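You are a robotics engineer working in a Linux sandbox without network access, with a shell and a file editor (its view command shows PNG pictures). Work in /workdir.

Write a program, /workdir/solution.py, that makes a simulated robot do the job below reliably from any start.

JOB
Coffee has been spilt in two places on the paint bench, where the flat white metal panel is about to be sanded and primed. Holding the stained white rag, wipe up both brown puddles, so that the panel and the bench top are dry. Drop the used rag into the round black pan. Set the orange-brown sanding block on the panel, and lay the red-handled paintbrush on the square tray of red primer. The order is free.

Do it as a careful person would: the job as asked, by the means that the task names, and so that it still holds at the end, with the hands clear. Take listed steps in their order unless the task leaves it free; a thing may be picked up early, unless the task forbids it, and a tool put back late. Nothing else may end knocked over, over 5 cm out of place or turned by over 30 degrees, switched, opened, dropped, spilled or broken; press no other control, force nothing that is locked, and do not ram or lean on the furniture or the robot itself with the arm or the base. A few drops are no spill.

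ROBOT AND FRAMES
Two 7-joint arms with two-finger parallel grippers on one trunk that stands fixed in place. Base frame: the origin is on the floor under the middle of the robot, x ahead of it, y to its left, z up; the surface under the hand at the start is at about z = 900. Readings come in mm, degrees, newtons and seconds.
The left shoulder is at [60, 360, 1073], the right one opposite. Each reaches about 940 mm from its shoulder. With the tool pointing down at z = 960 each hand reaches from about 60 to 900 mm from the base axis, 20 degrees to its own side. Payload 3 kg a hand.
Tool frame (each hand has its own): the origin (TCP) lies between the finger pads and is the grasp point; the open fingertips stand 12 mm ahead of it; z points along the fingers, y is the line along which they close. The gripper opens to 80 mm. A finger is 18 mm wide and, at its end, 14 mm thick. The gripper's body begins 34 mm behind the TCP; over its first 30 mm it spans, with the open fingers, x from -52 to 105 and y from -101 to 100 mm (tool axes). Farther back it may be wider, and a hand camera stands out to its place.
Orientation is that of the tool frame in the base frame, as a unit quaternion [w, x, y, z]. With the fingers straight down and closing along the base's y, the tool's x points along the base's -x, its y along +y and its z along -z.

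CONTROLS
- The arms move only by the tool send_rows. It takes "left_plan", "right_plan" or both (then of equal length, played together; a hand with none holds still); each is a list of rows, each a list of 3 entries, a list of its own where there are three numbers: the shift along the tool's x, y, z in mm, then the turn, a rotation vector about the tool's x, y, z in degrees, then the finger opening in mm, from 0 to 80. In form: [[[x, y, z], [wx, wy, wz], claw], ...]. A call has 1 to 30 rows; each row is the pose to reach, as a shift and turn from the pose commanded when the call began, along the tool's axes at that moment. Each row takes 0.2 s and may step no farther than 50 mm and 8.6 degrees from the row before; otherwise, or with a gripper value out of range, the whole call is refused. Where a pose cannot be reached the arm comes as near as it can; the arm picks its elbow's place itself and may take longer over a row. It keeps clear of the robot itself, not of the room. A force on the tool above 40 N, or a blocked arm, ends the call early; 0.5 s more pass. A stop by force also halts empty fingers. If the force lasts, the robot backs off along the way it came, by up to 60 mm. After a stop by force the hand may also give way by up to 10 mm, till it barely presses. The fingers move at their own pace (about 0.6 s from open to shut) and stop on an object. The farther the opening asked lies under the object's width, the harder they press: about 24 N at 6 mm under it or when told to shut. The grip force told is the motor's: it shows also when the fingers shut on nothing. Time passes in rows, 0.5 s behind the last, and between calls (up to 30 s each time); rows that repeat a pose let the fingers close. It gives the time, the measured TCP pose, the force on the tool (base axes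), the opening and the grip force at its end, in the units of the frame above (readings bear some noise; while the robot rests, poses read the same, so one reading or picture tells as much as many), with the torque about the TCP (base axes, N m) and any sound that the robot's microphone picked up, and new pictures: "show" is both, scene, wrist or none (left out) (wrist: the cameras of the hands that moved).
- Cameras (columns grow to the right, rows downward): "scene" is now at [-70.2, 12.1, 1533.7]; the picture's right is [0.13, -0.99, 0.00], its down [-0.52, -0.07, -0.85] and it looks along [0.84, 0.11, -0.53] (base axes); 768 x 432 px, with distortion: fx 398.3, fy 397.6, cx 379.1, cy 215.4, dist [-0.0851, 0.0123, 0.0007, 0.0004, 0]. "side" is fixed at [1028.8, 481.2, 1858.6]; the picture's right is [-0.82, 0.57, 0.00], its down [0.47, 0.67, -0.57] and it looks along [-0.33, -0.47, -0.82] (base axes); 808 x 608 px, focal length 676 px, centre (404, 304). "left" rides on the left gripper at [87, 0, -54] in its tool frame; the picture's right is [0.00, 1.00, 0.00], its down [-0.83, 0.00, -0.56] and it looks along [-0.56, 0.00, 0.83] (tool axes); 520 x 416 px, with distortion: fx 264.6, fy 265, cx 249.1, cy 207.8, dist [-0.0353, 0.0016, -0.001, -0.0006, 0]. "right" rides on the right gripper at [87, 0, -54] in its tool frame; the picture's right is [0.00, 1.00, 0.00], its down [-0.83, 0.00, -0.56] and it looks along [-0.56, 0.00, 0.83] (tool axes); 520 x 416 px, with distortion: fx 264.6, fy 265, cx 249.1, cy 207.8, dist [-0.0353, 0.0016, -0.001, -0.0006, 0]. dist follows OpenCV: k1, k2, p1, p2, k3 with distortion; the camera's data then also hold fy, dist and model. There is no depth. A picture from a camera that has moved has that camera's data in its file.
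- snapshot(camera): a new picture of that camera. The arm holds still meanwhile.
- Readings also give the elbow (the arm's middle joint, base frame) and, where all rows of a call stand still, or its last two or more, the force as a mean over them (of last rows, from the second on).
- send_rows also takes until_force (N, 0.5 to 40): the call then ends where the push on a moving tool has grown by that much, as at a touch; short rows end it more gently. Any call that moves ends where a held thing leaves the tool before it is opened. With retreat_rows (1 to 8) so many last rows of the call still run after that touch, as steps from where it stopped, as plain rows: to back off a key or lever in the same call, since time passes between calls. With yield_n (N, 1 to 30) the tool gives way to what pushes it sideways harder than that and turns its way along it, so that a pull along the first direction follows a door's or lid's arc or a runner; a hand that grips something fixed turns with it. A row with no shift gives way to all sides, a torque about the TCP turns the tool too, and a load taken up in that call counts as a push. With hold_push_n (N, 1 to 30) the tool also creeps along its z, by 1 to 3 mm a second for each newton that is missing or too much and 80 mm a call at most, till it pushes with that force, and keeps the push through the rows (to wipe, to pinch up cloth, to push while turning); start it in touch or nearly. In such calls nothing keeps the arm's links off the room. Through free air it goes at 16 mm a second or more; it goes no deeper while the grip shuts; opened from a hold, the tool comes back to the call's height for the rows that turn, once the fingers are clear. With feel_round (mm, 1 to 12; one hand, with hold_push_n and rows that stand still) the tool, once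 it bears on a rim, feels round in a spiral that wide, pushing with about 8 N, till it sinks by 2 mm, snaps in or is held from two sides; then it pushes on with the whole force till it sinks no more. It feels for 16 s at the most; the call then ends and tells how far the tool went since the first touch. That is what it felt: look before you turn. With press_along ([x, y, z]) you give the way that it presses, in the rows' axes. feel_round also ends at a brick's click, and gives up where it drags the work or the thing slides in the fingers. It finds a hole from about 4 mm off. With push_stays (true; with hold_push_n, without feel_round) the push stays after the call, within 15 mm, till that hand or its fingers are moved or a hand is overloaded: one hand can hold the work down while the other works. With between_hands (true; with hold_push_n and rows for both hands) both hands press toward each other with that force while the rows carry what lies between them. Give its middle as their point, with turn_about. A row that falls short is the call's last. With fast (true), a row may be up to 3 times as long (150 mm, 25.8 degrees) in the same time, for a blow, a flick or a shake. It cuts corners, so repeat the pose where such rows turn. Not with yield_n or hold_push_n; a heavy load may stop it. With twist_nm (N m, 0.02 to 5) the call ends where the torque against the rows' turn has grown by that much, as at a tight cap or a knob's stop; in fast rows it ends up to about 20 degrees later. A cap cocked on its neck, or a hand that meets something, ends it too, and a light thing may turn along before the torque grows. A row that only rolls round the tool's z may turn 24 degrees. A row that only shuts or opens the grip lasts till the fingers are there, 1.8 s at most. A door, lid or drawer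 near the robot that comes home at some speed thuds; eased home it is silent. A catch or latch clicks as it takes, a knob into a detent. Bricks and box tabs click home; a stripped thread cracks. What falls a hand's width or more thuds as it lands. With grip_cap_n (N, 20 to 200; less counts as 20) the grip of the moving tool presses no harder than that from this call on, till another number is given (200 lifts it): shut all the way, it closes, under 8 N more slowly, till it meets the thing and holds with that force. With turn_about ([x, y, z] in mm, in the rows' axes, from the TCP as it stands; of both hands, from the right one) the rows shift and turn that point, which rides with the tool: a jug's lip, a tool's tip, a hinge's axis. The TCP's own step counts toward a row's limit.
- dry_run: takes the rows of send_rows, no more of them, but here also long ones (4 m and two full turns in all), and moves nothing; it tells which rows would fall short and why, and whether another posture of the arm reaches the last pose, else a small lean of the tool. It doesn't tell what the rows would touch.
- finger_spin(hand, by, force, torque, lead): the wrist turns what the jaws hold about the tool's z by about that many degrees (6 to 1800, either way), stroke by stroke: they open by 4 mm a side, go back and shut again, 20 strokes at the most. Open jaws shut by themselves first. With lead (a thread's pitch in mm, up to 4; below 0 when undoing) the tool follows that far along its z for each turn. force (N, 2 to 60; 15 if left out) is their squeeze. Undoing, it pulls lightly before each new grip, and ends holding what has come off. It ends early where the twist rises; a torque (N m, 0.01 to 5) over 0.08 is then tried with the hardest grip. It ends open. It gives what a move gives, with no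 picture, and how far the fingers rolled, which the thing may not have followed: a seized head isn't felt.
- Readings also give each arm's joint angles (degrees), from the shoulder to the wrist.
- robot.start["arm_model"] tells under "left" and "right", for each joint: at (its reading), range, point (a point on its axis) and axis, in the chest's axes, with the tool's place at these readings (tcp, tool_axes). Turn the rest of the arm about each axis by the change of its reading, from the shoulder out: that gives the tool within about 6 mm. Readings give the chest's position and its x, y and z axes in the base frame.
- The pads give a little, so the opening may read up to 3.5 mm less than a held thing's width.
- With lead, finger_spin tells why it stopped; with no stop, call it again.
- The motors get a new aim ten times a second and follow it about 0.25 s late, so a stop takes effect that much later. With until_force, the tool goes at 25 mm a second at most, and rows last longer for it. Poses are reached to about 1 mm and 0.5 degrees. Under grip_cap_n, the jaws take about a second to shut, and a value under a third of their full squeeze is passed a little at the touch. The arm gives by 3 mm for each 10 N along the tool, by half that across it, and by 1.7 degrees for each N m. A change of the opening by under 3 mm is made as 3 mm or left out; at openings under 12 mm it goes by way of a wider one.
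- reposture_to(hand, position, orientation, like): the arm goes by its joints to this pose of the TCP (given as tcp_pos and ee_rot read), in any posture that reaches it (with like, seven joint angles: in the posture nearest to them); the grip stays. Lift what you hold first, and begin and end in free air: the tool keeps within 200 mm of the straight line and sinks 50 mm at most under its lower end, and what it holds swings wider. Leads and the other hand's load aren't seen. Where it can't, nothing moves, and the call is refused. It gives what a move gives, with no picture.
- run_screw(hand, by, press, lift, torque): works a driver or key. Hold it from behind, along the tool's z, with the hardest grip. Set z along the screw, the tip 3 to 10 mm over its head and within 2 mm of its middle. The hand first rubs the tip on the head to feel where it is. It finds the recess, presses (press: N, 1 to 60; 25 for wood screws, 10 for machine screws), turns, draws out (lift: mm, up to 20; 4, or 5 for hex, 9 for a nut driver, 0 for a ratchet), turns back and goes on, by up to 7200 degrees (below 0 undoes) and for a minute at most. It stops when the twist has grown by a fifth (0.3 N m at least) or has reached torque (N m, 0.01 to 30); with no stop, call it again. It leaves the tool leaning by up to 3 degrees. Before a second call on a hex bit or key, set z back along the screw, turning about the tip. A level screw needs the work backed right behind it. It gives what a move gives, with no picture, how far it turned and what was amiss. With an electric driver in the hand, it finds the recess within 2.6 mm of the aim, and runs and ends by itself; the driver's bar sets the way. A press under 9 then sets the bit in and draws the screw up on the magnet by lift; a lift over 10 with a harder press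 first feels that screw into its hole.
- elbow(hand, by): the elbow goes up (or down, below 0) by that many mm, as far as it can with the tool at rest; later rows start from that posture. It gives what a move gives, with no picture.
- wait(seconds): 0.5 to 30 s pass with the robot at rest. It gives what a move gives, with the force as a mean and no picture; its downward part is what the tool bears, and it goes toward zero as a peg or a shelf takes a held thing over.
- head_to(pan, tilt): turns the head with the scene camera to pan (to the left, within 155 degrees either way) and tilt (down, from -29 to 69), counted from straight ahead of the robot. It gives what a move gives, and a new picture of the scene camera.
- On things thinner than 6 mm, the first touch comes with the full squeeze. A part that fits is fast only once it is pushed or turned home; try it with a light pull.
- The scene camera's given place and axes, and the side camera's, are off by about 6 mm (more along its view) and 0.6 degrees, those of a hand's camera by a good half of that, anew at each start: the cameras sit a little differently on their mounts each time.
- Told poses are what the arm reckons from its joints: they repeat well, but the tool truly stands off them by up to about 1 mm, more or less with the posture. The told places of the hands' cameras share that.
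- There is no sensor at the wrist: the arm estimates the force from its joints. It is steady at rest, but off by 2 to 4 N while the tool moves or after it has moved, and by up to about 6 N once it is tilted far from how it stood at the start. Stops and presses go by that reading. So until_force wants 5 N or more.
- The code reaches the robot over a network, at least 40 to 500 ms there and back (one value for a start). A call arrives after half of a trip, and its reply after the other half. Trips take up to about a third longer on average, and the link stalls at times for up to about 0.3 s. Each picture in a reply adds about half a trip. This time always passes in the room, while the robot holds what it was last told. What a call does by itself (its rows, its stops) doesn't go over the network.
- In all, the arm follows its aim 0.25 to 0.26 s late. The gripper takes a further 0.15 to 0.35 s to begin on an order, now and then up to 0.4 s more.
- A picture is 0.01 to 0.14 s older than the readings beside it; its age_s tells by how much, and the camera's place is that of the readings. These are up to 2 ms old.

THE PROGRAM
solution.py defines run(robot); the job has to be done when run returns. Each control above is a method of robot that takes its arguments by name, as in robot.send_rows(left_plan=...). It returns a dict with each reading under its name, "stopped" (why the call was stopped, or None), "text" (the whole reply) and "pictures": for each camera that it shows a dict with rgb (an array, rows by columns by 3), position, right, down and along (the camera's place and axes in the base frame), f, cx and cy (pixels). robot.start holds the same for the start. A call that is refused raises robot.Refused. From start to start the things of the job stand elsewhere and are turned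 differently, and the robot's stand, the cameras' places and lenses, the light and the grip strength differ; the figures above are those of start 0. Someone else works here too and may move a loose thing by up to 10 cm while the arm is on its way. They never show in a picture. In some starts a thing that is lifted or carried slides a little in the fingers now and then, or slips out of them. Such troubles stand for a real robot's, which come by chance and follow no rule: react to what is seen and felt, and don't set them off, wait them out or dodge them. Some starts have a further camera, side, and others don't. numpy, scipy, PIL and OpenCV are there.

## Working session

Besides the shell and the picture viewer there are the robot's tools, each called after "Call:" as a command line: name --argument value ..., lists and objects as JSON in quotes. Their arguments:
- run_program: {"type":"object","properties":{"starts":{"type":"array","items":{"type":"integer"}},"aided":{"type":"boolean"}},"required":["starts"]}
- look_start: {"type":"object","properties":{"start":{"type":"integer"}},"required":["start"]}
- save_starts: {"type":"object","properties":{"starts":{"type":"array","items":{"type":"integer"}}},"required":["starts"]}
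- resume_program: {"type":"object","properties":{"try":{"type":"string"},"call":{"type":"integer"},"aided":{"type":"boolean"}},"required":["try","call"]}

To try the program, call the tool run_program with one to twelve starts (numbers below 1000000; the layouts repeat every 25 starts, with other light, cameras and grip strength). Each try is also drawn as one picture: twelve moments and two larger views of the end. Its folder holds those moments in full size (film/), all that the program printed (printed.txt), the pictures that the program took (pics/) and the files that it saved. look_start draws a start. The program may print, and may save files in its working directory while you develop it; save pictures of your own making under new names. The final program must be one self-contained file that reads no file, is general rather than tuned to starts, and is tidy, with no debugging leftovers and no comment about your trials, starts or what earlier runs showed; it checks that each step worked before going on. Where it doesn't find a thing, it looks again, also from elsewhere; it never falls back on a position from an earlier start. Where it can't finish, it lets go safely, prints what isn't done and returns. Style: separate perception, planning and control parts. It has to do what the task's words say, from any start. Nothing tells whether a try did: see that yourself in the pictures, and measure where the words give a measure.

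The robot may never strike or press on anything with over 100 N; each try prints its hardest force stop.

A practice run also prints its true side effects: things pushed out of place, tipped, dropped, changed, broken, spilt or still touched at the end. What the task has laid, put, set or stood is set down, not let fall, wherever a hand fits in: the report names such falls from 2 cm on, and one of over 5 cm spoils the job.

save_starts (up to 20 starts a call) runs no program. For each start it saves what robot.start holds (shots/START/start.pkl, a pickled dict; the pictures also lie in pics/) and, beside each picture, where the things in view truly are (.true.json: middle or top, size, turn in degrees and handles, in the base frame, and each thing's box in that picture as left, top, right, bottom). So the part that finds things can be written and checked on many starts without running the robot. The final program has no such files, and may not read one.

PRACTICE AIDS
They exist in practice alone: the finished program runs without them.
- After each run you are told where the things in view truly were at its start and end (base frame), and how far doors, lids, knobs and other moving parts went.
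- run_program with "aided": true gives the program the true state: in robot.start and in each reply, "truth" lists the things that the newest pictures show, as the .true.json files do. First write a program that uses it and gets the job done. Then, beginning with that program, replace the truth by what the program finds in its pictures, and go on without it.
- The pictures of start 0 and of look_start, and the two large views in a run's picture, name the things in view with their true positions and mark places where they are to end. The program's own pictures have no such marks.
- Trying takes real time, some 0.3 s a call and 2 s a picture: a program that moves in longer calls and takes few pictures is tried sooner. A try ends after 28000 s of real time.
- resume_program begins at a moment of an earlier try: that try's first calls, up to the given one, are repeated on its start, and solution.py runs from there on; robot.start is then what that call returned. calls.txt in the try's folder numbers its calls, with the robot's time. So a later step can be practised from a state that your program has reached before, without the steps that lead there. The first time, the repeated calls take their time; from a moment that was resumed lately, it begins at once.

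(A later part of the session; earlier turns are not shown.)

```bash
cd /workdir && cat src/e_job.py
```

```text
# ======================================================================================
# The job
# ======================================================================================

PINCH_OPENING = 60.0
PINCH_PUSH = 15.0
HOVER = 30.0
TRIES = 4


@dataclass(frozen=True, eq=False)
class Errand:
    """A thing to be set on another."""
    shape: Shape
    onto: Shape
    grips: tuple
    widths: tuple
    least_margin: float


ERRANDS = (Errand(BRUSH, TRAY, brush_grips(), widths=(18, 57), least_margin=28),
           Errand(BLOCK, PANEL, block_grips(), widths=(54, 67), least_margin=45))


class Job:
    def __init__(self, robot):
        self.rig = Rig(robot)
        self.hands = [Hand(self.rig, Arm(side, robot.start)) for side in SIDES]
        self.world = World([place[:2] for hand in self.hands for place in (hand.arm.shoulder, hand.arm.rest_pose())])
        for hand in self.hands:
            self.world.clear_way_to(hand.pose[:2])
        self.finder = Finder(self.world, [hand.arm.shoulder[:2] for hand in self.hands])
        self.cameras = {side: HandCamera() for side in SIDES}
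        self.taken_from = {}
        self.rag = RAG

    # ---- Getting about ----

    def planner(self, hand):
        return Planner(hand.arm, self.world)

    def go(self, hand, goal):
        route = self.planner(hand).route(hand.pose, goal, hand.asked, hand.load)
        hand.move(route, step=35.0 if hand.load is None else 25.0)

    def park(self, hand):
        if hand.load is None and apart(hand.pose[:3], hand.arm.rest_pose()[:3]) > 20:
            self.go(hand, hand.arm.rest_pose())

    def loaded(self):
        return any(hand.load for hand in self.hands)

    def hand_for(self, places):
        """The hand that is loaded, or else the one nearest to the places; the other gets out of its way."""
        chosen = min(self.hands, key=lambda hand: (hand.load is None, max(hand.arm.span(xy) for xy in places)))
        for hand in self.hands:
            if hand is not chosen:
                self.park(hand)
        return chosen

    # ---- Looking ----

    def view(self, picture):
        own = [OwnHand(*self.rig.tool(hand.side), hand.width, hand.arm.shoulder, hand.elbow,
                       hand.load and hand.load.thing(hand.pose)) for hand in self.hands]
        return View(picture, own)

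    def hand_view(self, hand):
        picture, camera = self.rig.picture(hand.side), self.cameras[hand.side]
        if hand.width > OPEN - 2:
            camera.learn(picture)
        return self.view(camera.corrected(picture))

    def look(self, hand, target, radius, earlier=()):
        """A picture of the disc round `target`, from another place than the earlier views."""
        avoid = [view.position for view in earlier]
        self.go(hand, self.planner(hand).viewpoint(hand.pose, target, radius, hand.asked, hand.load, avoid))
        return self.hand_view(hand)

    def survey(self):
        """Views of the whole bench, with the empty hands out of the way."""
        for hand in self.hands:
            self.park(hand)
        views = [self.view(self.rig.turn_head(pan, 38)) for pan in (38, -22, 8)]
        return views + [self.hand_view(hand) for hand in self.hands]

    def sight(self, views, shape, near=None):
        thing = self.finder.find(views, shape, near)
        if thing:
            self.world.note(thing)
        return thing

    def search(self, shapes, puddles=0):
        """Survey the bench, then look at it from nearer by as long as something is missing."""
        views, closer = self.survey(), []
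        missing = [shape for shape in shapes if not self.sight(views, shape)]
        places = [thing.xy for thing in self.world.things.values() if thing.shape not in FIXTURES]
        while True:
            if puddles and PANEL in self.world:
                self.world.note_puddles(self.finder.puddles(views + closer))
            if not places or not missing and len(self.world.puddles) >= puddles:
                return missing
            place = places.pop() if closer else np.mean(places, axis=0)
            try:
                closer.append(self.look(self.hand_for([place]), at_height(place, BENCH_Z), 190, closer))
            except Trouble as trouble:
                print(trouble)
                self.recover()
                places = places[:-1]
                continue
            missing = [shape for shape in missing if not self.sight(closer[-1:], shape)]

    def known(self, shape):
        if shape not in self.world and self.search([shape]):
            raise Trouble(f"the {shape.name} is nowhere to be seen")
        return self.world[shape]

    def locate(self, hand, shape):
        """Measure a thing from near by, looking from elsewhere if it isn't seen or has moved."""
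        views = []
        for _ in range(TRIES + 1):
            last = self.known(shape)
            radius = (RAG if shape is HEAP else shape).radius + 15
            views.append(self.look(hand, at_height(last.xy, last.top), radius, views))
            thing = self.sight(views[-1:], shape, last)
            if thing and apart(thing.xy, last.xy) < 45:
                return thing
            if not thing and len(views) >= 2:
                self.world.forget(shape)
        raise Trouble(f"the {shape.name} cannot be made out")

    def still_there(self, views, thing, tolerance):
        seen = self.finder.find(views, thing.shape, thing)
        return seen is None or apart(seen.xy, thing.xy) < tolerance

    def measure_obstacles(self, hand, thing):
        """Take a close look at each tall thing that stands near enough to get in the hand's way."""
        for last in [self.world[shape] for shape in (PAN, *FIXTURES) if shape in self.world]:
            if last.margin(thing.xy) > -170:
                middle = at_height(last.xy, (last.base + last.top) / 2)
                seen = self.finder.find([self.look(hand, middle, last.shape.radius + 40)], last.shape, last)
                if seen and (seen.shape is PAN or apart(seen.xy, last.xy) < 90):
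                    self.world.note(seen)

    def hover(self, hand, shape, plan):
        """Bring the hand over the pose that `plan` gives for the thing as it is seen from there."""
        thing = self.world[shape]
        pose, outcome = plan(thing)
        for _ in range(TRIES):
            self.go(hand, backed_off(pose, APPROACH))
            view = self.hand_view(hand)
            thing = self.sight([view], shape, thing) or self.locate(hand, shape)
            pose, outcome = plan(thing)
            if travel(backed_off(pose, APPROACH), hand.pose) < 0.022:
                return pose, outcome, view
        raise Trouble(f"the {shape.name} does not stay in place")

    def approach(self, hand, shape, plan, gap):
        """Bring the fingers within `gap` of the planned pose; if the thing seems to have moved, look anew."""
        doubted = None
        for _ in range(TRIES):
            pose, outcome, view = self.hover(hand, shape, plan)
            thing = self.world[shape]
            hand.move(backed_off(pose, 75))
            if hand.feel(backed_off(pose, gap), 8) > 4:
                raise Trouble(f"the fingers met something on their way down to the {shape.name}")
            confirmed = doubted is not None and apart(doubted.xy, thing.xy) < 20
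            if confirmed or self.finder.unchanged(view, self.hand_view(hand), thing):
                return pose, outcome
            doubted = thing
            hand.move(backed_off(pose, APPROACH), step=20.0)
            self.locate(hand, shape)
        raise Trouble(f"the {shape.name} does not stay in place")

    # ---- The rag ----

    def take_rag(self, hand):
        def plan(rag):
            return self.planner(hand).pinch(hand.pose, rag, PINCH_OPENING)

        self.measure_obstacles(hand, self.world[self.rag])
        self.locate(hand, self.rag)
        hand.asked = PINCH_OPENING
        pose, load = self.approach(hand, self.rag, plan, gap=14)
        press = hand.pressing(PINCH_PUSH + hand.land(pose))
        self.rag = HEAP
        hand.stay(3, **press)
        hand.grip(0, rows=8, **press)
        hand.follow(backed_off(hand.pose, 4), step=2.0, settle=4)
        self.lifted(hand, load)
        hand.move(backed_off(hand.pose, 30), step=10.0)
        hand.move(self.planner(hand).hoist(hand.pose, load), step=20.0)

    def lifted(self, hand, load):
        self.taken_from[hand.side] = self.world[load.shape]
        self.world.forget(load.shape)
        hand.take(load)

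    def hand_with_rag(self, places):
        if not self.loaded():
            self.take_rag(self.hand_for(places + [self.known(self.rag).xy]))
        return self.hand_for(places)

    def wipe(self, hand, puddle):
        """Lay the rag on a puddle and rub it round, pressing so lightly that the panel stays put."""
        loops = wiping_loops(puddle, self.world[PANEL])
        points = at_height(np.vstack([loops[0].mean(0), loops[2][::2]]), puddle.centre[2] + 6)
        points = np.vstack([points, points[0] + [0, 0, hand.load.height]])
        low = self.planner(hand).reach(hand.pose, points, 0, hand.load, (PANEL,), tip=True)[0]
        self.go(hand, raised(low, hand.load.height))
        idle = hand.lift_force
        hand.move(raised(low, 45), step=10.0)
        hand.feel(raised(low, 5), 7)
        hand.stay(5)
        gap = max(5.0, hand.pose[2] - low[2])
        for loop in loops:
            poses = np.tile(raised(low, gap), (len(loop) + 1, 1))
            poses[:, :2] = np.vstack([loop, loop[:1]])
            hand.move(poses, step=12.0)
            push = hand.lift_force - idle
            gap = gap + 1.5 if push > 4 else gap if push > 2.5 else max(-0.5, gap - max(2.5, gap / 2))
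        hand.move(raised(low, hand.load.height + 10), step=18.0)

    def wet_spots(self, hand, puddle):
        """What is left of a puddle, as seen from near by."""
        views = []
        for _ in range(TRIES):
            views.append(self.look(hand, puddle.centre, 80, views))
            if puddle.on_panel and not self.still_there(views[-1:], self.world[PANEL], 35):
                shift = -self.world[PANEL].xy + self.locate(hand, PANEL).xy
                puddle = replace(puddle, centre=puddle.centre + at_height(shift, 0.0))
                views.append(self.look(hand, puddle.centre, 80, views))
            spots = self.finder.remains(views[-1], puddle)
            if spots is not None:
                return spots
        raise Trouble("a puddle's place cannot be seen")

    def wipe_up(self):
        self.known(PANEL)
        hand = self.hand_with_rag([puddle.xy for puddle in self.world.puddles] + [self.known(PAN).xy])
        while self.world.puddles:
            puddle, *others = self.world.puddles
            spots = self.wet_spots(hand, puddle) or [puddle]
            puddle = replace(spots[0], radius=puddle.radius)
            self.world.note_puddles([puddle] + others)
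            for _ in range(TRIES):
                self.wipe(hand, spots[0])
                spots = self.wet_spots(hand, puddle)
                if not spots:
                    break
            else:
                self.world.note_puddles(others + [puddle])
                raise Trouble("a stain does not come off")
            self.world.note_puddles(others)
        suspects = self.finder.puddles(self.survey())
        self.world.note_puddles([puddle for puddle in suspects if self.wet_spots(hand, puddle)])
        if self.world.puddles:
            raise Trouble("a puddle is left")

    def drop_rag(self, hand):
        for _ in range(TRIES):
            pan = self.locate(hand, PAN)
            heights = pan.top + np.array([5, hand.load.height + 50])
            low, high = self.planner(hand).reach(hand.pose, at_height([pan.xy] * 2, heights), 70, hand.load, (PAN,))
            self.go(hand, high)
            if self.still_there([self.hand_view(hand)], pan, 18):
                break
        hand.move(low, step=12.0)
        hand.grip(70, rows=6)
        hand.load = None
        self.world.note(Thing(HEAP, pan.xy))
        hand.asked = OPEN
        for _ in range(2 * TRIES):
            hand.move(high, step=20.0)
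            if self.shows_rag_in_pan(self.hand_view(hand)):
                break
            hand.move(raised(low, 20), step=20.0)
            hand.shake()

    def shows_rag_in_pan(self, view):
        self.sight([view], PAN, self.world[PAN])
        return self.finder.holds_rag(view, self.world[PAN])

    def rag_is_binned(self):
        pan = self.known(PAN)
        hand, views = self.hand_for([pan.xy]), []
        for _ in range(2):
            views.append(self.look(hand, at_height(pan.xy, pan.base + 20), PAN.radius + 50, views))
            if self.shows_rag_in_pan(views[-1]):
                return True
        return False

    def bin_rag(self):
        if self.loaded() or not self.rag_is_binned():
            self.drop_rag(self.hand_with_rag([self.known(PAN).xy]))
            if not self.rag_is_binned():
                raise Trouble("the rag is not in the pan")

    # ---- The block and the brush ----

    def draw_nearer(self, hand, errand):
        """Slide a thing that is out of reach, or hemmed in, with the fingertips on its top."""
        def plan(thing):
            return self.planner(hand).slide(hand.pose, thing, self.world[errand.onto], errand.grips, OPEN)

        plan(self.world[errand.shape])
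        hand.asked = 0.0
        pose, shift = self.approach(hand, errand.shape, plan, gap=14)
        press = hand.pressing(6 + hand.land(pose))
        if hand.pose[2] < pose[2] - 5:
            raise Trouble(f"the fingertips missed the {errand.shape.name}")
        hand.stay(3, **press)
        hand.follow(shifted(hand.pose, [*shift, 0]), step=8.0, **press)
        thing = self.world[errand.shape]
        self.world.note(replace(thing, xy=thing.xy + hand.pose[:2] - pose[:2]))
        hand.move(raised(hand.pose, 25), step=12.0)
        hand.asked = OPEN

    def pick_up(self, hand, errand):
        def plan(thing):
            return self.planner(hand).grasp(hand.pose, thing, self.world[errand.onto], errand.grips, OPEN)[:2]

        hand.asked = OPEN
        self.locate(hand, errand.onto)
        self.measure_obstacles(hand, self.world[errand.shape])
        for _ in range(TRIES - 1):
            thing = self.locate(hand, errand.shape)
            if self.planner(hand).within_easy_reach(hand.pose, thing, self.world[errand.onto], errand.grips, OPEN):
                break
            self.draw_nearer(hand, errand)
        else:
            self.locate(hand, errand.shape)
        _, load = self.approach(hand, errand.shape, plan, gap=0)
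        hand.grip(0, rows=5)
        if not errand.widths[0] <= hand.width <= errand.widths[1]:
            raise Trouble(f"the grip on the {errand.shape.name} is amiss")
        self.lifted(hand, load)
        hand.move(backed_off(hand.pose, HOVER / math.cos(math.radians(load.tilt))), step=10.0)

    def set_down(self, hand, goal):
        """Lower the load till it rests, open, and draw the hand back."""
        if hand.feel(raised(goal, -6), 6) < 1 and hand.feel(raised(goal, -22), 6) < 1 and not hand.load.hangs:
            raise Trouble(f"the {hand.load.shape.name} finds nothing to rest on")
        load, pose = hand.load, hand.pose
        hand.grip(OPEN, rows=4)
        hand.load = None
        self.note_fallen(load, pose)
        hand.move(backed_off(hand.pose, APPROACH), step=20.0)

    def check(self, errand):
        hand = self.hand_for([self.known(errand.onto).xy])
        support = self.locate(hand, errand.onto)
        if support.margin(self.locate(hand, errand.shape).xy) < errand.least_margin:
            raise Trouble(f"the {errand.shape.name} is not on the {errand.onto.name}")

    def put(self, errand):
        places = [self.known(errand.onto).xy]
        if not self.loaded():
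            places.append(self.known(errand.shape).xy)
        hand = self.hand_for(places)
        if hand.load is None:
            self.pick_up(hand, errand)
        for _ in range(TRIES):
            support = self.world[errand.onto]
            goal = self.planner(hand).placing(hand.pose, hand.load, support, OPEN)
            self.go(hand, raised(goal, HOVER))
            if self.still_there([self.hand_view(hand), self.view(self.rig.picture("scene"))], support, 35):
                break
            self.locate(hand, errand.onto)
        self.set_down(hand, goal)
        self.check(errand)

    # ---- Setbacks ----

    def note_fallen(self, load, pose):
        xy, yaw, _ = load.place(pose)
        self.world.note(Thing(HEAP if load.hangs else load.shape, xy, float(yaw), self.world.floor(xy)))

    def recover(self):
        """After a setback: note what has slipped, and get the empty hands clear of the bench."""
        for hand in self.hands:
            if hand.load is not None and not hand.holding:
                self.note_fallen(hand.load, hand.pose)
                hand.load = None
            if hand.load is None and hand.width > 5:
                hand.grip(OPEN, rows=4)
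            clear = BENCH_Z + (hand.load.height + HOVER if hand.load else APPROACH)
            if hand.pose[2] < clear:
                hand.follow(backed_off(hand.pose, clear - hand.pose[2]), step=12.0)
            if hand.load is None:
                hand.asked = OPEN

    def let_go(self):
        """Put back what a hand still holds, or else set it down where the hand is."""
        for hand in self.hands:
            if hand.load is None:
                continue
            origin = self.taken_from[hand.side]
            try:
                goal = self.planner(hand).returning(hand.pose, hand.load, origin, OPEN)
                self.go(hand, raised(goal, max(HOVER, hand.load.height * hand.load.hangs)))
            except Trouble as trouble:
                print(trouble)
                goal = hand.pose
                goal[2] = BENCH_Z + (25 if hand.load.hangs else hand.load.height)
            self.set_down(hand, goal)

    def attempt(self, step, *arguments, tries=TRIES):
        """Do a step, trying anew after each setback; tells whether it worked."""
        for _ in range(tries):
            try:
                step(*arguments)
                return True
            except Trouble as trouble:
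                print("Setback:", trouble)
                try:
                    self.recover()
                except Trouble as further:
                    print("Setback:", further)
        return False

    # ---- The whole job ----

    def begin(self):
        for hand in self.hands:
            self.cameras[hand.side].learn(self.rig.robot.start["pictures"][hand.side])
            hand.move(hand.arm.rest_pose())
        self.search([PANEL, TRAY, PAN, RAG, BLOCK, BRUSH, *FIXTURES], puddles=2)

    def run_errands(self):
        """Take the errands in turns, as one thing may be in the other's way; returns those that are left."""
        left = ERRANDS
        for tries in (2, TRIES, TRIES):
            failed = []
            for errand in left:
                self.attempt(self.let_go)
                if not self.attempt(self.put, errand, tries=tries):
                    failed.append(errand)
            self.attempt(self.let_go)
            left = [errand for errand in ERRANDS if errand in failed or not self.attempt(self.check, errand, tries=2)]
            if not left:
                break
        return left

    def work(self):
        """Do the steps; returns what is left undone."""
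        self.attempt(self.begin)
        undone = []
        found = len(self.world.puddles)
        if not (self.attempt(self.wipe_up, tries=2 * TRIES) and found >= 2):
            undone.append("the puddles are not both wiped up")
        if not self.attempt(self.bin_rag):
            undone.append("the rag is not in the pan")
        undone += [f"the {errand.shape.name} is not on the {errand.onto.name}" for errand in self.run_errands()]
        for hand in self.hands:
            self.attempt(self.park, hand)
        return undone


def run(robot):
    undone = Job(robot).work()
    print("Not done: " + "; ".join(undone) if undone else "The job is done.")
```

```bash
cd /workdir && cat src/b_find.py
```

```text
class Probe:
    """Samples a view round many trial places (x, y, yaw) of one shape; `gap` is how far beside an edge."""

    def __init__(self, view, places, base, gap):
        self.view, self.base, self.gap = view, base, gap
        self.xy, self.yaw = places[:, None, :2], places[:, None, 2]

    def at(self, layer, local, height):
        return self.view.sample(layer, at_height(self.xy + turned(local, self.yaw), self.base + height))

    def step(self, layer, rim, low, high):
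        """Inside minus outside, across the outline that a rim with walls from low to high shows."""
        points, normals = (turned(part, self.yaw) for part in rim)
        points = points + self.xy
        height = self.base + np.where(((self.view.position[:2] - points) * normals).sum(-1) > 0, low, high)
        inner, outer = (self.view.sample(layer, at_height(points + side * self.gap * normals, height))
                        for side in (-1, 1))
        return inner - outer

    def flanks(self, layer, outline, heights):
        """Inside minus outside, across the upright edges that bound a body on the left and on the right."""
        corners = self.xy + turned(outline, self.yaw)
        sight = unit(self.xy - self.view.position[:2])
        angle = bearing(turned(corners - self.view.position[:2], -bearing(sight)))
        steps = []
        for side, index in ((1, angle.argmax(1)), (-1, angle.argmin(1))):
            corner = np.repeat(corners[np.arange(len(corners)), index][:, None], len(heights), 1)
            outward = side * self.gap * turned(sight, 90)
            inner, outer = (self.view.sample(layer, at_height(corner + way * outward, self.base + np.array(heights)))
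                            for way in (-1, 1))
            steps.append(inner - outer)
        return np.hstack(steps)

    def mottle(self, points, height, spacing):
        """How much the light differs between neighbouring points."""
        here = self.at("light", points, height)
        return sum(np.abs(here - self.at("light", points + shift, height)) for shift in spacing * np.eye(2)) / 2


def share(values, least_seen=0.6):
    """The mean of each row's values that are in sight; a row counts for less the more of it is hidden."""
    seen, count = np.isfinite(values).sum(-1), values.shape[-1]
    return np.nansum(values, -1) / np.maximum(seen + 0.15 * (count - seen), least_seen * count)


def mirrored(profile):
    """The counter-clockwise outline of a body with these (x, half width) along its axis."""
    profile = np.array(profile, float)
    return np.vstack([profile * [1, -1], profile[::-1]])


def bright(light):
    return ramp(light, 0.0, 0.25)


def dark(light):
    return ramp(light, -0.3, -0.6)


def panel_match(probe):
    face = np.vstack([lattice(span, (-62, 50), 3, 5) for span in ((-105, -62), (52, 95))])
    edge = share(np.tanh(probe.step("light", rim_of(PANEL.outline(), 18), PANEL.height, PANEL.height) / 0.2))
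    plain = ramp(probe.mottle(face, PANEL.height, 12), 0.09, 0.03)
    return 0.6 * edge + 0.4 * share(plain * bright(probe.at("light", face, PANEL.height)))


def rag_match(probe):
    face = lattice((-72, 58), (-72, 58), 7, 7)
    edge = share(np.tanh(probe.step("light", rim_of(RAG.outline(), 14), 2, 2) / 0.2))
    blotched = ramp(share(np.minimum(probe.mottle(face, 2, 14), 0.3)), 0.05, 0.1)
    grey = share(ramp(probe.at("brown", face, 2) + probe.at("red", face, 2), 0.3, 0.15))
    return (0.6 * edge + 0.4 * share(bright(probe.at("light", face, 2))) * blotched) * ramp(grey, 0.3, 0.9)


def pan_match(probe):
    rim = rim_of(ring(PAN.radius, 36), 30)
    edge = share(np.tanh(-probe.step("light", rim, 0, PAN.height) / 0.25))
    walls = np.hstack([probe.at("light", ring(PAN.radius - 4, 18), height) for height in (15, 45)])
    return 0.65 * edge + 0.35 * share(dark(walls))


def tray_match(probe):
    rim = rim_of(TRAY.outline(-7), 12)
    red, light = (np.tanh(probe.step(layer, rim, 14, 14) / 0.25) for layer in ("red", "light"))
    fill = share(ramp(probe.at("red", lattice((-54, 54), (-44, 44), 6, 5), 14), 0.12, 0.35))
    return 0.6 * share(np.maximum(red, light * ramp(fill, 0.1, 0.4)[:, None])) + 0.4 * fill


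def block_match(probe):
    rim, face = rim_of(BLOCK.outline(), 9), lattice((-46, 46), (-22, 22), 6, 4)
    body = share(np.tanh(probe.step("brown", rim, 0, BLOCK.height) / 0.15))
    top = share(np.tanh(np.fmax(probe.step("yellow", rim, 20, BLOCK.height) / 0.15,
                                probe.step("light", rim, BLOCK.height, BLOCK.height) / 0.4)))
    fill = sum(share(ramp(probe.at(layer, face, BLOCK.height), 0.1, 0.2)) for layer in ("yellow", "brown")) / 2
    return 0.4 * body + 0.25 * top + 0.35 * fill


HANDLE_PROFILE = ((-110, 5), (-100, 12), (-85, 15.5), (-65, 14.5), (-45, 11.5), (-30, 10),
                  (-20, 12.5), (-5, 19), (11, 23))
BRISTLE_PROFILE = ((50, 24), (108, 25))


def clean_brush_match(probe):
    handle = share(np.tanh(probe.step("red", rim_of(mirrored(HANDLE_PROFILE), 9), 8, 10) / 0.25))
    bristles = share(np.tanh(-probe.step("light", rim_of(mirrored(BRISTLE_PROFILE), 12), 5, 13) / 0.25), 0.4)
    red = share(ramp(probe.at("red", lattice((-98, 2), (-5, 5), 8, 2), 14), 0.15, 0.45))
    black = share(dark(probe.at("light", lattice((60, 100), (-15, 15), 3, 3), 13)), 0.4)
    return 0.4 * handle + 0.2 * bristles + 0.25 * red + 0.15 * black


def coated_brush_match(probe):
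    """Once the brush has lain in the primer it is red at both ends, which is all that shows beside the tray."""
    rim = rim_of(1.025 * mirrored(HANDLE_PROFILE + BRISTLE_PROFILE), 9)
    edge = share(np.tanh(probe.step("red", rim, 8, 12) / 0.25), 0.3)
    ends = [share(ramp(probe.at("red", face, 13), 0.1, 0.3), 0.3)
            for face in (lattice((-104, -50), (-7, 7), 6, 2), lattice((60, 105), (-18, 18), 6, 3))]
    return 0.6 * edge + 0.4 * np.minimum(*ends)


def brush_match(probe):
    return np.maximum(clean_brush_match(probe), coated_brush_match(probe))


def can_match(probe):
    facing = CAN.radius * heading(np.linspace(-65, 65, 7))
    bands = np.hstack([probe.at("red", facing, height) for height in (8, 18, 82, 90)])
    edge = probe.flanks("red", CAN.outline(), (8, 18, 82, 90))
    lid = probe.at("red", ring(28, 8), CAN.height)
    foot = probe.step("red", (facing, unit(facing)), 2, 2)
    return (0.4 * share(ramp(bands, 0.2, 0.45)) + 0.15 * share(np.tanh(edge / 0.25))
            + 0.2 * share(np.tanh(foot / 0.25)) + 0.25 * share(ramp(lid, 0.3, 0.1)) * share(ramp(bands, 0.1, 0.3)))


def mixer_match(probe):
    outline = MIXER.outline()
    edge = np.hstack([probe.step("orange", rim_of(outline, 24), 10, MIXER.height),
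                      probe.flanks("orange", outline, np.linspace(25, 240, 9))])
    body = np.hstack([probe.at("orange", lattice((-90, 90), (-80, 80), 3, 3), height) for height in (40, 130, 220)])
    return 0.6 * share(np.tanh(edge / 0.15), 0.4) + 0.4 * share(ramp(body, 0.1, 0.25), 0.4)


@dataclass(frozen=True)
class Looks:
    """How a shape is told in a picture.

    It stands out in `layer` (lighter if `sign` is 1) between two radii, as its `mimics` do too;
    `match` scores trial places, whose yaws repeat after `period`.
    """
    layer: str
    sign: int
    radii: tuple
    match: object
    period: float
    enough: float
    mimics: tuple = ()


LOOKS = {
    PANEL: Looks("light", 1, (70, 170), panel_match, 180, 0.62),
    RAG: Looks("light", 1, (70, 140), rag_match, 90, 0.52, (PANEL, PAN)),
    PAN: Looks("light", -1, (75, 125), pan_match, 0, 0.62),
    TRAY: Looks("red", 1, (45, 110), tray_match, 180, 0.6),
    BLOCK: Looks("yellow", 1, (24, 80), block_match, 180, 0.62),
    BRUSH: Looks("red", 1, (10, 45), brush_match, 360, 0.45, (TRAY,)),
    CAN: Looks("red", 1, (35, 90), can_match, 0, 0.6, (TRAY, BRUSH)),
    MIXER: Looks("orange", 1, (90, 260), mixer_match, 90, 0.55),
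}
ENOUGH_FOLDS = 0.27


def raster(centre, extent, spacing):
    offsets = np.arange(-extent, extent + 1, spacing)
    return centre + np.stack(np.meshgrid(offsets, offsets), -1)


def local_mean(values, size):
    """The mean of the values that are in sight within a square of `size` cells."""
    seen = np.isfinite(values)
    total = ndimage.uniform_filter(np.where(seen, values, 0.0), size, mode="constant")
    weight = ndimage.uniform_filter(1.0 * seen, size, mode="constant")
    return total / np.maximum(weight, 0.05)


@dataclass(frozen=True)
class Fit:
    thing: Thing
    score: float
    grain: float


@dataclass(frozen=True)
class Blot:
    puddle: Puddle
    area: float
    whole: bool
    grain: float

    @property
    def xy(self):
        return self.puddle.xy


class Fitter:
    """Finds the place at which one shape matches one view best."""

    def __init__(self, view, shape, base):
        self.view, self.shape, self.base, self.looks = view, shape, base, LOOKS[shape]

    def match(self, places, gap):
        if self.shape.round:
            places[:, 2] = bearing(self.view.position[:2] - places[:, :2])
        gap = max(gap, 0.9 * self.view.grain(places[:, :2].mean(0)))
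        return self.looks.match(Probe(self.view, places, self.base, gap))

    def hints(self, centre, extent, count):
        """Places at which the shape's layer stands out from what is round it."""
        spacing = np.clip(self.looks.radii[0] / 2, 8, 18)
        xy = raster(centre, extent, spacing)
        points = at_height(xy, self.base + 0.6 * self.shape.height)
        values = self.looks.sign * self.view.sample(self.looks.layer, points)
        inner, outer = (local_mean(values, 1 + round(1.7 * radius / spacing)) for radius in self.looks.radii)
        standout = np.where(np.isfinite(values), inner - outer, -1.0)
        peaks = (standout == ndimage.maximum_filter(standout, 5)) & (standout > 0.02)
        return xy[peaks][np.argsort(-standout[peaks])[:count]]

    def around(self, xy):
        """The best of a coarse set of places round a hint, and its score."""
        stride = np.clip(self.shape.width / 8, 8, 20)
        along = across = stride * (np.arange(-7, 8) if self.shape is MIXER else np.arange(-3, 4))
        if self.shape is BRUSH:
            along, across = np.arange(-8, 108, 12), stride * np.arange(-1, 2)
        x, y, yaw = combinations(along, across, np.arange(0, max(self.looks.period, 1), 10))
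        places = np.column_stack([xy + turned(np.column_stack([x, y]), yaw), yaw])
        scores = self.match(places, 0.9 * stride)
        return places[scores.argmax()], scores.max()

    def refine(self, place):
        """Climb from a place (x, y, yaw) to the best match near it."""
        moves = np.column_stack(combinations((0, -1, 1), (0, -1, 1), (0,) if self.shape.round else (0, -1, 1)))
        blur = 5 if self.shape is RAG else 1.5
        for stride in (8, 4, 2, 1):
            for _ in range(8):
                places = place + moves * stride * [1, 1, math.degrees(1 / self.shape.radius)]
                best = self.match(places, stride + blur).argmax()
                place = places[best]
                if best == 0:
                    break
        thing = Thing(self.shape, place[:2], float(wrapped(place[2])), self.base)
        return Fit(thing, float(self.match(place[None], 3 + blur)[0]), self.view.grain(thing.xy))

    def adjust(self, thing):
        return self.refine(np.array([*thing.xy, thing.yaw]))

    def candidates(self, centre, extent):
        """The best matches within `extent` of the centre."""
        trials = [self.around(xy) for xy in self.hints(centre, extent, 5 if extent < 300 else 10)]
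        return [self.refine(place) for place, _ in sorted(trials, key=lambda trial: -trial[1])[:3]]


class Finder:
    """Finds things and puddles in views, given what the world already holds."""
    WORK_AREA = np.array([600.0, 0.0]), 1250.0
    REACH = 930.0
    BENCH_SPAN = 700.0

    def __init__(self, world, shoulders):
        self.world, self.shoulders = world, np.array(shoulders)

    def find(self, views, shape, near=None):
        """The thing as most views agree on it, from the sharpest of them; `near` is where it was last."""
        fits_in = self._heaps if shape is HEAP else self._fits
        fits = [fit for view in views for fit in fits_in(view, shape, near) if self._surety(fit) > 0]
        if not fits:
            return None

        def agreeing(fit):
            return [other for other in fits if apart(other.thing.xy, fit.thing.xy) < 70]

        winners = max(map(agreeing, fits), key=lambda group: sum(self._surety(fit) ** 2 for fit in group))
        return max(winners, key=lambda fit: self._surety(fit) ** 2 / fit.grain).thing

    def _surety(self, fit):
        shape = fit.thing.shape
        if shape in FIXTURES and self.world.things:
            beyond = apart(fit.thing.xy, self.world.middle()) - self.BENCH_SPAN
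        else:
            beyond = np.linalg.norm(self.shoulders - fit.thing.xy, axis=1).min() - self.REACH
        enough = ENOUGH_FOLDS if shape is HEAP else LOOKS[shape].enough
        return fit.score - enough - max(0, beyond) / 500

    def _fits(self, view, shape, near):
        """At most one fit for each place; where the thing was last, it is given the benefit of the doubt."""
        view = self._without_mimics(view, shape)
        fitter = Fitter(view, shape, near.base if near else BENCH_Z)
        fits = fitter.candidates(*((near.xy, 120 + shape.radius) if near else self.WORK_AREA))
        if near:
            stayed = fitter.adjust(near)
            fits = [max([stayed] + [fit for fit in fits if fit.score > stayed.score + 0.08], key=lambda fit: fit.score)]
        distinct = []
        for fit in sorted(fits, key=lambda fit: -fit.score):
            if all(apart(fit.thing.xy, other.thing.xy) > 70 for other in distinct):
                distinct.append(self._settled(view, fit))
        return distinct

    def _settled(self, view, fit):
        """The fit at the height of what lies under it."""
        thing = fit.thing
        base = self.world.floor(thing.xy) if thing.shape in (RAG, BLOCK, BRUSH) else BENCH_Z
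        return fit if base == thing.base else Fitter(view, thing.shape, base).adjust(thing)

    def _as_seen(self, view, shapes):
        """The known things of these shapes, each where this view shows it."""
        things = [self.world[shape] for shape in shapes if shape in self.world]
        fits = [Fitter(view, thing.shape, thing.base).adjust(thing) for thing in things]
        return [fit.thing if fit.score > LOOKS[thing.shape].enough else thing for thing, fit in zip(things, fits)]

    def _without_mimics(self, view, shape):
        looks = LOOKS[shape]
        return view.without([thing.corners(2) for thing in self._as_seen(view, looks.mimics)], looks.layer)

    def _without_things(self, view, layer):
        things = self._as_seen(view, (TRAY, PAN, BLOCK, BRUSH, *FIXTURES))
        return view.without([thing.corners(5) for thing in things], layer)

    # ---- The rag, once it has been handled ----

    def _folds(self, view, xy):
        """How densely light, pale edges run in all directions round each cell of a raster of 4 mm."""
        view = self._without_things(view, "light")
        light, brown, red = (view.sample(layer, at_height(xy, BENCH_Z + 20)) for layer in ("light", "brown", "red"))
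        light[ndimage.binary_dilation(brown + red > 0.33, iterations=2) | (self.world.bench_margin(xy) < -50)] = np.nan
        down, across = np.nan_to_num(np.gradient(np.where(np.isfinite(light), local_mean(light, 2), np.nan)))
        edges = ramp(np.hypot(across, down), 0.03, 0.1) * ramp(local_mean(light, 7), -0.65, -0.3)
        directed = edges * np.exp(2j * np.arctan2(down, across))
        every, aligned = (np.abs(ndimage.gaussian_filter(a, 4, mode="constant")) for a in (edges, directed))
        return ndimage.gaussian_filter(every - aligned, 4, mode="constant")

    def _heaps(self, view, shape, near):
        """The rag as a heap, or as a flat square if it has fallen open."""
        xy = raster(near.xy, 220, 4.0) if near else raster(self.world.middle(), 700, 4.0)
        folds = self._folds(view, xy)
        likely = np.exp(-(np.linalg.norm(xy - near.xy, axis=-1) / 130) ** 2 / 2) if near else 1.0
        peak = np.unravel_index(np.argmax(folds * likely), folds.shape)
        if folds[peak] < ENOUGH_FOLDS:
            return []
        weight = np.maximum(folds - 0.6 * folds[peak], 0) * (np.linalg.norm(xy - xy[peak], axis=-1) < 80)
        middle = np.tensordot(weight, xy) / weight.sum()
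        if near and apart(middle, near.xy) < 50:
            middle = (2 * middle + near.xy) / 3
        heap = Thing(shape, middle, 0.0, self.world.floor(middle))
        flat = [fit for fit in self._fits(view, RAG, heap) if fit.score > 0.65 and apart(fit.thing.xy, middle) < 50]
        return flat or [Fit(heap, float(folds[peak]), view.grain(middle))]

    def unchanged(self, earlier, later, thing):
        """Whether a thing lies in the later view as in the earlier: by its outline, or the rag by its pattern."""
        if thing.shape in (BLOCK, BRUSH):
            fit = Fitter(later, thing.shape, thing.base).adjust(thing)
            return fit.score > 0.28 and apart(fit.thing.xy, thing.xy) < 28
        points = at_height(raster(thing.xy, thing.shape.radius, 3.0), (thing.base + thing.top) / 2)
        lights = [view.sample("light", points) for view in (earlier, later)]
        seen = np.isfinite(lights).all(0)
        patterns = [(local_mean(light, 5) - local_mean(light, 21))[seen] for light in lights]
        return seen.sum() < 400 or unit(patterns[0]) @ unit(patterns[1]) > 0.35

    # ---- Puddles and the pan ----

    def _blots(self, view, centre, extent, height):
        """Brown blots that are darker than the surface at that height."""
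        spacing = 3.0 if extent < 300 else 6.0
        view = self._without_things(view, "coffee")
        xy = raster(centre, extent, spacing)
        brown, light = (view.sample(layer, at_height(xy, height)) for layer in ("coffee", "light"))
        plain = local_mean(np.where(brown < 0.1, light, np.nan), round(130 / spacing))
        least_tint = 0.12 if height == BENCH_Z else 0.2
        labels, count = ndimage.label((brown > least_tint) & (light < plain - 0.08))
        beside_hidden = ndimage.binary_dilation(np.isnan(brown), iterations=2)
        blots = []
        for cells in (labels == label for label in range(1, count + 1)):
            middle = xy[cells].mean(0)
            radius = spacing + np.linalg.norm(xy[cells] - middle, axis=1).max()
            blots.append(Blot(Puddle(at_height(middle, height), radius), cells.sum() * spacing ** 2,
                              not beside_hidden[cells].any(), view.grain(middle)))
        return blots

    def puddles(self, views):
        """The plainest puddle on the panel, and the plainest on the bench."""
        panel = self.world[PANEL]
        on_panel, on_bench = [], []
        for view in views:
            seen, = self._as_seen(view, [PANEL])
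            on_panel += [blot for blot in self._blots(view, panel.xy, 180, panel.top)
                         if seen.margin(blot.xy) > 5]
            on_bench += [blot for blot in self._blots(view, self.world.middle(), 700, BENCH_Z)
                         if seen.margin(blot.xy) < -15 and self.world.bench_margin(blot.xy) > -10]
        found = (self._plainest(blots) for blots in (on_panel, on_bench))
        return [puddle for puddle in found if puddle]

    @staticmethod
    def _plainest(blots):
        blots = [blot for blot in blots if 900 < blot.area < 15000 and blot.area > 1.3 * blot.puddle.radius ** 2]
        groups = [[other for other in blots if apart(other.xy, blot.xy) < 60] for blot in blots]
        winners = max(groups, key=lambda group: sum(blot.area for blot in group), default=None)
        return winners and max(winners, key=lambda blot: blot.area * (1 + blot.whole) / blot.grain).puddle

    def remains(self, view, puddle):
        """The wet spots at a puddle's place, largest first; None if the view doesn't show all of it."""
        xy, height = puddle.xy, puddle.centre[2]
        disc = np.vstack([xy + ring(radius, 16) for radius in np.linspace(5, puddle.radius + 15, 4)])
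        blots = [blot for blot in self._blots(view, xy, 130, height)
                 if blot.area > 25 and apart(blot.xy, xy) < puddle.radius + 40]
        if np.isnan(view.sample("coffee", at_height(disc, height)[None])).any() and not any(b.whole for b in blots):
            return None
        return [blot.puddle for blot in sorted(blots, key=lambda blot: -blot.area) if blot.whole or blot.area > 400]

    def holds_rag(self, view, pan):
        """Whether something light with sharp edges breaks the pan's smooth floor, and not its black rim."""
        rim = [view.sample("light", at_height(pan.xy + ring(PAN.radius + off, 90), pan.top)[None])
               for off in (-9, -5, -1, 3)]
        if np.count_nonzero(np.min(rim, axis=0) > -0.5) > 3:
            return False
        xy = raster(pan.xy, PAN.radius, 4.0)
        floor = at_height(xy, pan.base + 4)
        at_rim = floor + (view.position - floor) * (pan.top - pan.base - 4) / (view.position[2] - pan.base - 4)
        inside = (pan.margin(xy) > 14) & (pan.margin(at_rim[..., :2]) > 12)
        light = np.where(inside, view.sample("light", floor), np.nan)
        rise = light - ndimage.minimum_filter(np.nan_to_num(light, nan=9.0), 5)
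        return np.count_nonzero((rise > 0.4) & (light > -0.5)) * 4.0 ** 2 > 800
```

```bash
cd /workdir && cat src/b_view.py src/d_control.py src/dev.py
```

```text
# ======================================================================================
# Perception
# ======================================================================================

@dataclass(frozen=True)
class OwnHand:
    """Where a hand, its arm and its load are, so that pictures can be read round them."""
    position: np.ndarray
    axes: np.ndarray
    opening: float
    shoulder: np.ndarray
    elbow: np.ndarray
    load: Thing = None

    def solids(self):
        """Convex solids, each as its corners."""
        boxes = [box_points(box) for box in list(HAND_BOXES) + finger_boxes(self.opening)]
        solids = [self.position + (box + 3 * np.sign(box - box.mean(0))) @ self.axes.T for box in boxes]
        ball = np.vstack([at_height(ring(math.sqrt(1 - z * z), 8), z) for z in (-0.8, 0, 0.8)])
        hub, flange = (self.position - depth * self.axes[:, 2] for depth in (215, 140))
        for a, b, radius in ((self.shoulder, self.elbow, 85), (self.elbow, hub, 85), (hub, flange, 60)):
            solids += [centre + radius * ball for centre in np.linspace(a, b, 8)]
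        return solids + ([self._load_solid()] if self.load else [])

    def _load_solid(self):
        load = self.load
        if not load.shape.round:
            return load.corners(4)
        drape = (28, load.top), (48, load.top - 40), (42, load.base), (25, load.base - 40)
        return np.vstack([at_height(load.xy + ring(radius, 10), z) for radius, z in drape])


def ramp(value, low, high):
    return np.clip((value - low) / (high - low), 0, 1)


def band(value, low, high, soft):
    return np.minimum(ramp(value, low - soft, low), ramp(value, high + soft, high))


def grey_point(chroma):
    """The commonest tint near to neutral: the colour of grey things in this light."""
    centre = np.array([0.05, 0.07])
    for width in (0.15, 0.1, 0.07, 0.07):
        weight = np.exp(-((chroma - centre) ** 2).sum(1) / (2 * width ** 2))
        centre = weight @ chroma / (weight.sum() + 1e-9)
    return centre


class View:
    """One picture, as layers of colour evidence that can be sampled at points in the room."""
    SHADOW_TINT = np.array([6, 0, 2.5], np.float32)
    USUAL_LIGHT = -0.2

    def __init__(self, picture, own_hands):
        self.position = np.array(picture["position"], float)
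        self.axes = np.array([picture["right"], picture["down"], picture["along"]], float)
        self.focal = np.array([picture["f"], picture.get("fy", picture["f"])])
        self.centre = np.array([picture["cx"], picture["cy"]])
        self.distortion = picture.get("dist", np.zeros(5))
        self.layers = self._layers(picture["rgb"])
        hidden = self.covered(solid for hand in own_hands for solid in hand.solids())
        for layer in self.layers.values():
            layer[hidden] = np.nan

    def _layers(self, rgb):
        smooth = cv2.GaussianBlur(rgb.astype(np.float32), (0, 0), 0.7)
        logs = np.log(smooth - self.SHADOW_TINT + 10)
        chroma = logs[..., :2] - logs[..., 1:]
        chroma -= grey_point(chroma[::4, ::4].reshape(-1, 2)).astype(np.float32)
        hue, strength = bearing(chroma), np.linalg.norm(chroma, axis=-1)
        burnt_out = ramp(smooth[..., 0], 240, 252)
        hue -= burnt_out * np.clip(hue - 60, 0, 60)
        light = logs.mean(-1) - math.log(128)
        exposure = 0.6 * (np.median(light[::4, ::4]) - self.USUAL_LIGHT)
        return {"light": light - exposure,
                "red": strength * band(hue, -12, 19, 8),
                "orange": strength * band(hue, 28, 48, 7),
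                "yellow": strength * band(hue, 54, 66, 8),
                "brown": strength * band(hue, 28, 66, 8),
                "coffee": strength * band(hue, 17, 66, 8)}

    def without(self, solids, layer):
        """The same view, with one layer blanked where the solids show."""
        rest = copy.copy(self)
        rest.layers = {**self.layers, layer: np.where(self.covered(solids), np.float32(np.nan), self.layers[layer])}
        return rest

    def pixels(self, points):
        """Where points (..., 3) show in the picture; far outside it if they are not before the lens."""
        seen = (points - self.position) @ self.axes.T
        depth = np.maximum(seen[..., 2], 1.0)
        x, y = seen[..., 0] / depth, seen[..., 1] / depth
        k1, k2, p1, p2, k3 = self.distortion
        r2 = np.minimum(x * x + y * y, 3.0)
        gain = 1 + r2 * (k1 + r2 * (k2 + r2 * k3))
        bent = np.stack([x * gain + 2 * p1 * x * y + p2 * (r2 + 2 * x * x),
                         y * gain + 2 * p2 * x * y + p1 * (r2 + 2 * y * y)], -1)
        return np.clip(bent * self.focal + self.centre, -9000, 9000)

    def covered(self, solids):
        """The pixels in which convex solids show."""
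        mask = np.zeros(self.layers["light"].shape, np.uint8)
        for corners in solids:
            ahead = corners[(corners - self.position) @ self.axes[2] > 25]
            if len(ahead) >= 3:
                cv2.fillConvexPoly(mask, cv2.convexHull(np.rint(self.pixels(ahead)).astype(np.int32)), 1)
        return mask.astype(bool)

    def sample(self, layer, points):
        """A layer's values at points (rows, columns, 3); NaN where they are out of sight."""
        image = self.layers[layer] if isinstance(layer, str) else layer.astype(np.float32)
        return cv2.remap(image, self.pixels(points).astype(np.float32), None, cv2.INTER_LINEAR,
                         borderMode=cv2.BORDER_CONSTANT, borderValue=math.nan)

    def grain(self, xy):
        """About how many millimetres of the bench near xy a pixel spans."""
        ray = at_height(xy, BENCH_Z) - self.position
        return float(ray @ ray / max(abs(ray[2]), 50) / self.focal[0])


class HandCamera:
    """Corrects where a hand's camera sits sideways, by the open fingers that mirror each other in its pictures."""
    FINGER_ROWS, FINGER_DEPTH = slice(270, 400), 100.0

    def __init__(self):
        self.edges = []
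        self.error = 0.0

    def learn(self, picture):
        grey = cv2.GaussianBlur(np.log(picture["rgb"].mean(-1) + 8), (0, 0), 1.2)[self.FINGER_ROWS]
        self.edges.append([cv2.Sobel(grey, -1, 1, 0), cv2.Sobel(grey, -1, 0, 1)])
        across, down = np.clip(np.median(self.edges, axis=0), -0.6, 0.6)
        left = np.arange(60, 230)
        sums = round(2 * picture["cx"]) + np.arange(-44, 45)
        symmetry = [(down[:, left] * down[:, total - left] - across[:, left] * across[:, total - left]).sum()
                    for total in sums]
        self.error = (sums[np.argmax(symmetry)] / 2 - picture["cx"]) * self.FINGER_DEPTH / picture["f"]

    def corrected(self, picture):
        return dict(picture, position=np.array(picture["position"]) - self.error * np.array(picture["right"]))

# ======================================================================================
# Control
# ======================================================================================

class Rig:
    """The robot's calls, with its latest readings."""

    def __init__(self, robot):
        self.robot = robot
        self.readings = dict(robot.start)

    def call(self, method, **arguments):
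        try:
            reply = getattr(self.robot, method)(**arguments)
        except self.robot.Refused as refusal:
            raise Trouble(f"{method} was refused: {refusal}") from refusal
        self.readings.update(reply)
        return reply

    def tool(self, side):
        w, x, y, z = self.readings[f"{side}_ee_rot"]
        return np.array(self.readings[f"{side}_tcp_pos"], float), Rotation.from_quat([x, y, z, w]).as_matrix()

    def picture(self, camera):
        return self.call("snapshot", camera=camera)["pictures"][camera]

    def turn_head(self, pan, tilt):
        return self.call("head_to", pan=float(pan), tilt=float(tilt))["pictures"]["scene"]


class Hand:
    """Moves one hand through poses and works its fingers."""
    ROWS_A_CALL = 27
    TURN_A_ROW = 7.5

    def __init__(self, rig, arm):
        self.rig, self.arm, self.side = rig, arm, arm.side
        self.asked = min(OPEN, self.width)
        self.load = None
        self.slipped = False

    @property
    def pose(self):
        roll = self.rig.readings[f"{self.side}_joint angles"][6]
        return self.arm.unwound(pose_from_axes(*self.rig.tool(self.side)), roll)

    @property
    def width(self):
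        return float(self.rig.readings[f"{self.side}_gripper_width"])

    @property
    def elbow(self):
        return np.array(self.rig.readings[f"{self.side}_elbow"], float)

    @property
    def lift_force(self):
        return float(self.rig.readings[f"{self.side}_ft_force"][2])

    @property
    def holding(self):
        return self.load is not None and not self.slipped and self.width > (1.3 if self.load.hangs else 10.0)

    def take(self, load):
        self.load, self.slipped = load, False

    def check_load(self):
        if self.load is not None and not self.holding:
            raise Trouble(f"the {self.load.shape.name} is not in the fingers")

    def _send(self, poses, **options):
        position, axes = self.rig.tool(self.side)
        poses = np.asarray(poses)
        shifts = (poses[:, :3] - position) @ axes
        turns = Rotation.from_matrix(axes.T @ tool_axes(poses)).as_rotvec(degrees=True)
        rows = [[shift.tolist(), turn.tolist(), self.asked] for shift, turn in zip(shifts, turns)]
        return self._play(rows, options)

    def _play(self, rows, options):
        stopped = self.rig.call("send_rows", **{f"{self.side}_plan": rows}, **options)["stopped"]
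        self.slipped = self.slipped or "left the tool" in (stopped or "")
        return stopped

    def follow(self, waypoints, step=35.0, settle=2, **options):
        """Go through the waypoints at `step` mm a row; returns why the arm stopped early, or None."""
        poses, last = [], self.pose
        for goal in np.atleast_2d(waypoints):
            turn = abs(goal[3] - last[3]) + apart(goal[4:], last[4:])
            rows = max(1, math.ceil(apart(goal[:3], last[:3]) / step), math.ceil(turn / self.TURN_A_ROW))
            poses.extend(np.linspace(last, goal, rows + 1)[1:])
            last = goal
        for first in range(0, len(poses), self.ROWS_A_CALL):
            part = poses[first:first + self.ROWS_A_CALL]
            stopped = self._send(part + [part[-1]] * settle, **options)
            if stopped:
                return stopped
        return None

    def move(self, waypoints, step=35.0):
        """Follow the waypoints through free air, and make sure that the hand got there."""
        goal = np.atleast_2d(waypoints)[-1]
        stopped = self.follow(waypoints, step)
        if not stopped and apart(self.pose[:3], goal[:3]) > 2.5:
            stopped = self.follow(goal, step)
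        self.check_load()
        if stopped or apart(self.pose[:3], goal[:3]) > 8:
            raise Trouble(f"the {self.side} hand did not get there: {stopped}")

    def feel(self, goal, force):
        """Go slowly toward the goal till something pushes back; returns the distance left."""
        self.follow(goal, step=5.0, settle=0, until_force=force)
        self.check_load()
        return apart(self.pose[:3], goal[:3])

    def land(self, pose):
        """Set the fingertips down where `pose` has them; returns the force that was read just before."""
        self.stay(2)
        idle = self.lift_force
        self.feel(raised(pose, -6), 6)
        return idle

    def pressing(self, force):
        """Options that keep the hand pushing straight down."""
        down = self.rig.tool(self.side)[1].T @ [0, 0, -1.0]
        return {"hold_push_n": float(np.clip(force, 1, 30)), "press_along": down.tolist()}

    def stay(self, rows, **options):
        self._play([[[0.0] * 3, [0.0] * 3, self.asked]] * rows, options)

    def shake(self):
        """Jerk and twist the hand while the fingers work, to rid it of cloth that clings."""
        jerks = [(50, 0), (50, 20), (0, 0), (0, -20), (50, 0), (0, 0)]
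        self.asked = OPEN
        self._play([[[0.0, 0.0, -up], [0.0, 0.0, roll], opening]
                    for opening in (OPEN, 25.0, OPEN) for up, roll in jerks], {"fast": True})

    def grip(self, opening, rows=3, **options):
        self.asked = float(opening)
        self.stay(rows, **options)



def hook(job):
    import pickle, sys
    rig = job.rig
    log = []
    plain = rig.call
    truths = globals().setdefault('TRUTH', {})
    truths.clear()
    last = {}

    def record(reply):
        for t in reply.get('truth', []) or []:
            truths[t['name']] = t
        frames, f = [], sys._getframe()
        while f:
            if isinstance(f.f_locals.get('self'), Job):
                shape = f.f_locals.get('shape')
                frames.append(f.f_code.co_name + (':' + shape.name if isinstance(shape, Shape) else ''))
            f = f.f_back
        tag = '/'.join(n for n in frames[::-1] if n not in ('work', 'attempt', 'hand_view', 'look'))
        for cam, pic in (reply.get('pictures') or {}).items():
            pic = dict(pic)
            if 'rgb' in pic:
                pic['png'] = cv2.imencode('.png', pic.pop('rgb')[..., ::-1])[1].tobytes()
            log.append(dict(cam=cam, tag=tag, pic=pic, truths=dict(truths), now=[t['name'] for t in reply.get('truth', []) or []],
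                            readings={k: v for k, v in rig.readings.items() if k not in ('pictures', 'truth', 'text')},
                            world={n: dict(vars(t), shape=vars(t.shape)) for n, t in job.world.things.items()},
                            loads={h.side: None if h.load is None else dict(vars(h.load), shape=vars(h.load.shape)) for h in job.hands}))
            for t in reply.get('truth', []) or []:
                c = np.array(t['centre']) if 'centre' in t else None
                held = any(h.load is not None for h in job.hands)
                if c is not None and t['name'] in last and not held and t['name'] != 'shop rag' and apart(c, last[t['name']]) > 12 and 'put' not in tag[-3:] and 'check' not in tag and not tag.endswith('bin_rag'):
                    print('  [moved]', reply.get('clock'), tag, t['name'], last[t['name']], c)
                if c is not None:
                    last[t['name']] = c

    def call(method, **arguments):
        reply = plain(method, **arguments)
        if reply.get('stopped') and 'as much as was asked' not in reply['stopped']:
            print('  [stop]', reply.get('clock'), reply['stopped'][:150])
        record(reply)
        return reply

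    same = job.finder.unchanged

    def unchanged(earlier, later, thing):
        ok = same(earlier, later, thing)
        if not ok:
            print('  [changed]', thing.shape.name, rig.readings.get('clock'))
        return ok

    job.finder.unchanged = unchanged
    rig.call = call
    record(rig.robot.start)
    job.dump = lambda: pickle.dump(log, open('log.pkl', 'wb'))


def run(robot):
    np.set_printoptions(suppress=True, precision=1)
    job = Job(robot)
    hook(job)
    globals().get('meddle', lambda job: None)(job)
    try:
        print('UNDONE', job.work(), job.rig.readings.get('clock'))
    finally:
        job.dump()
```

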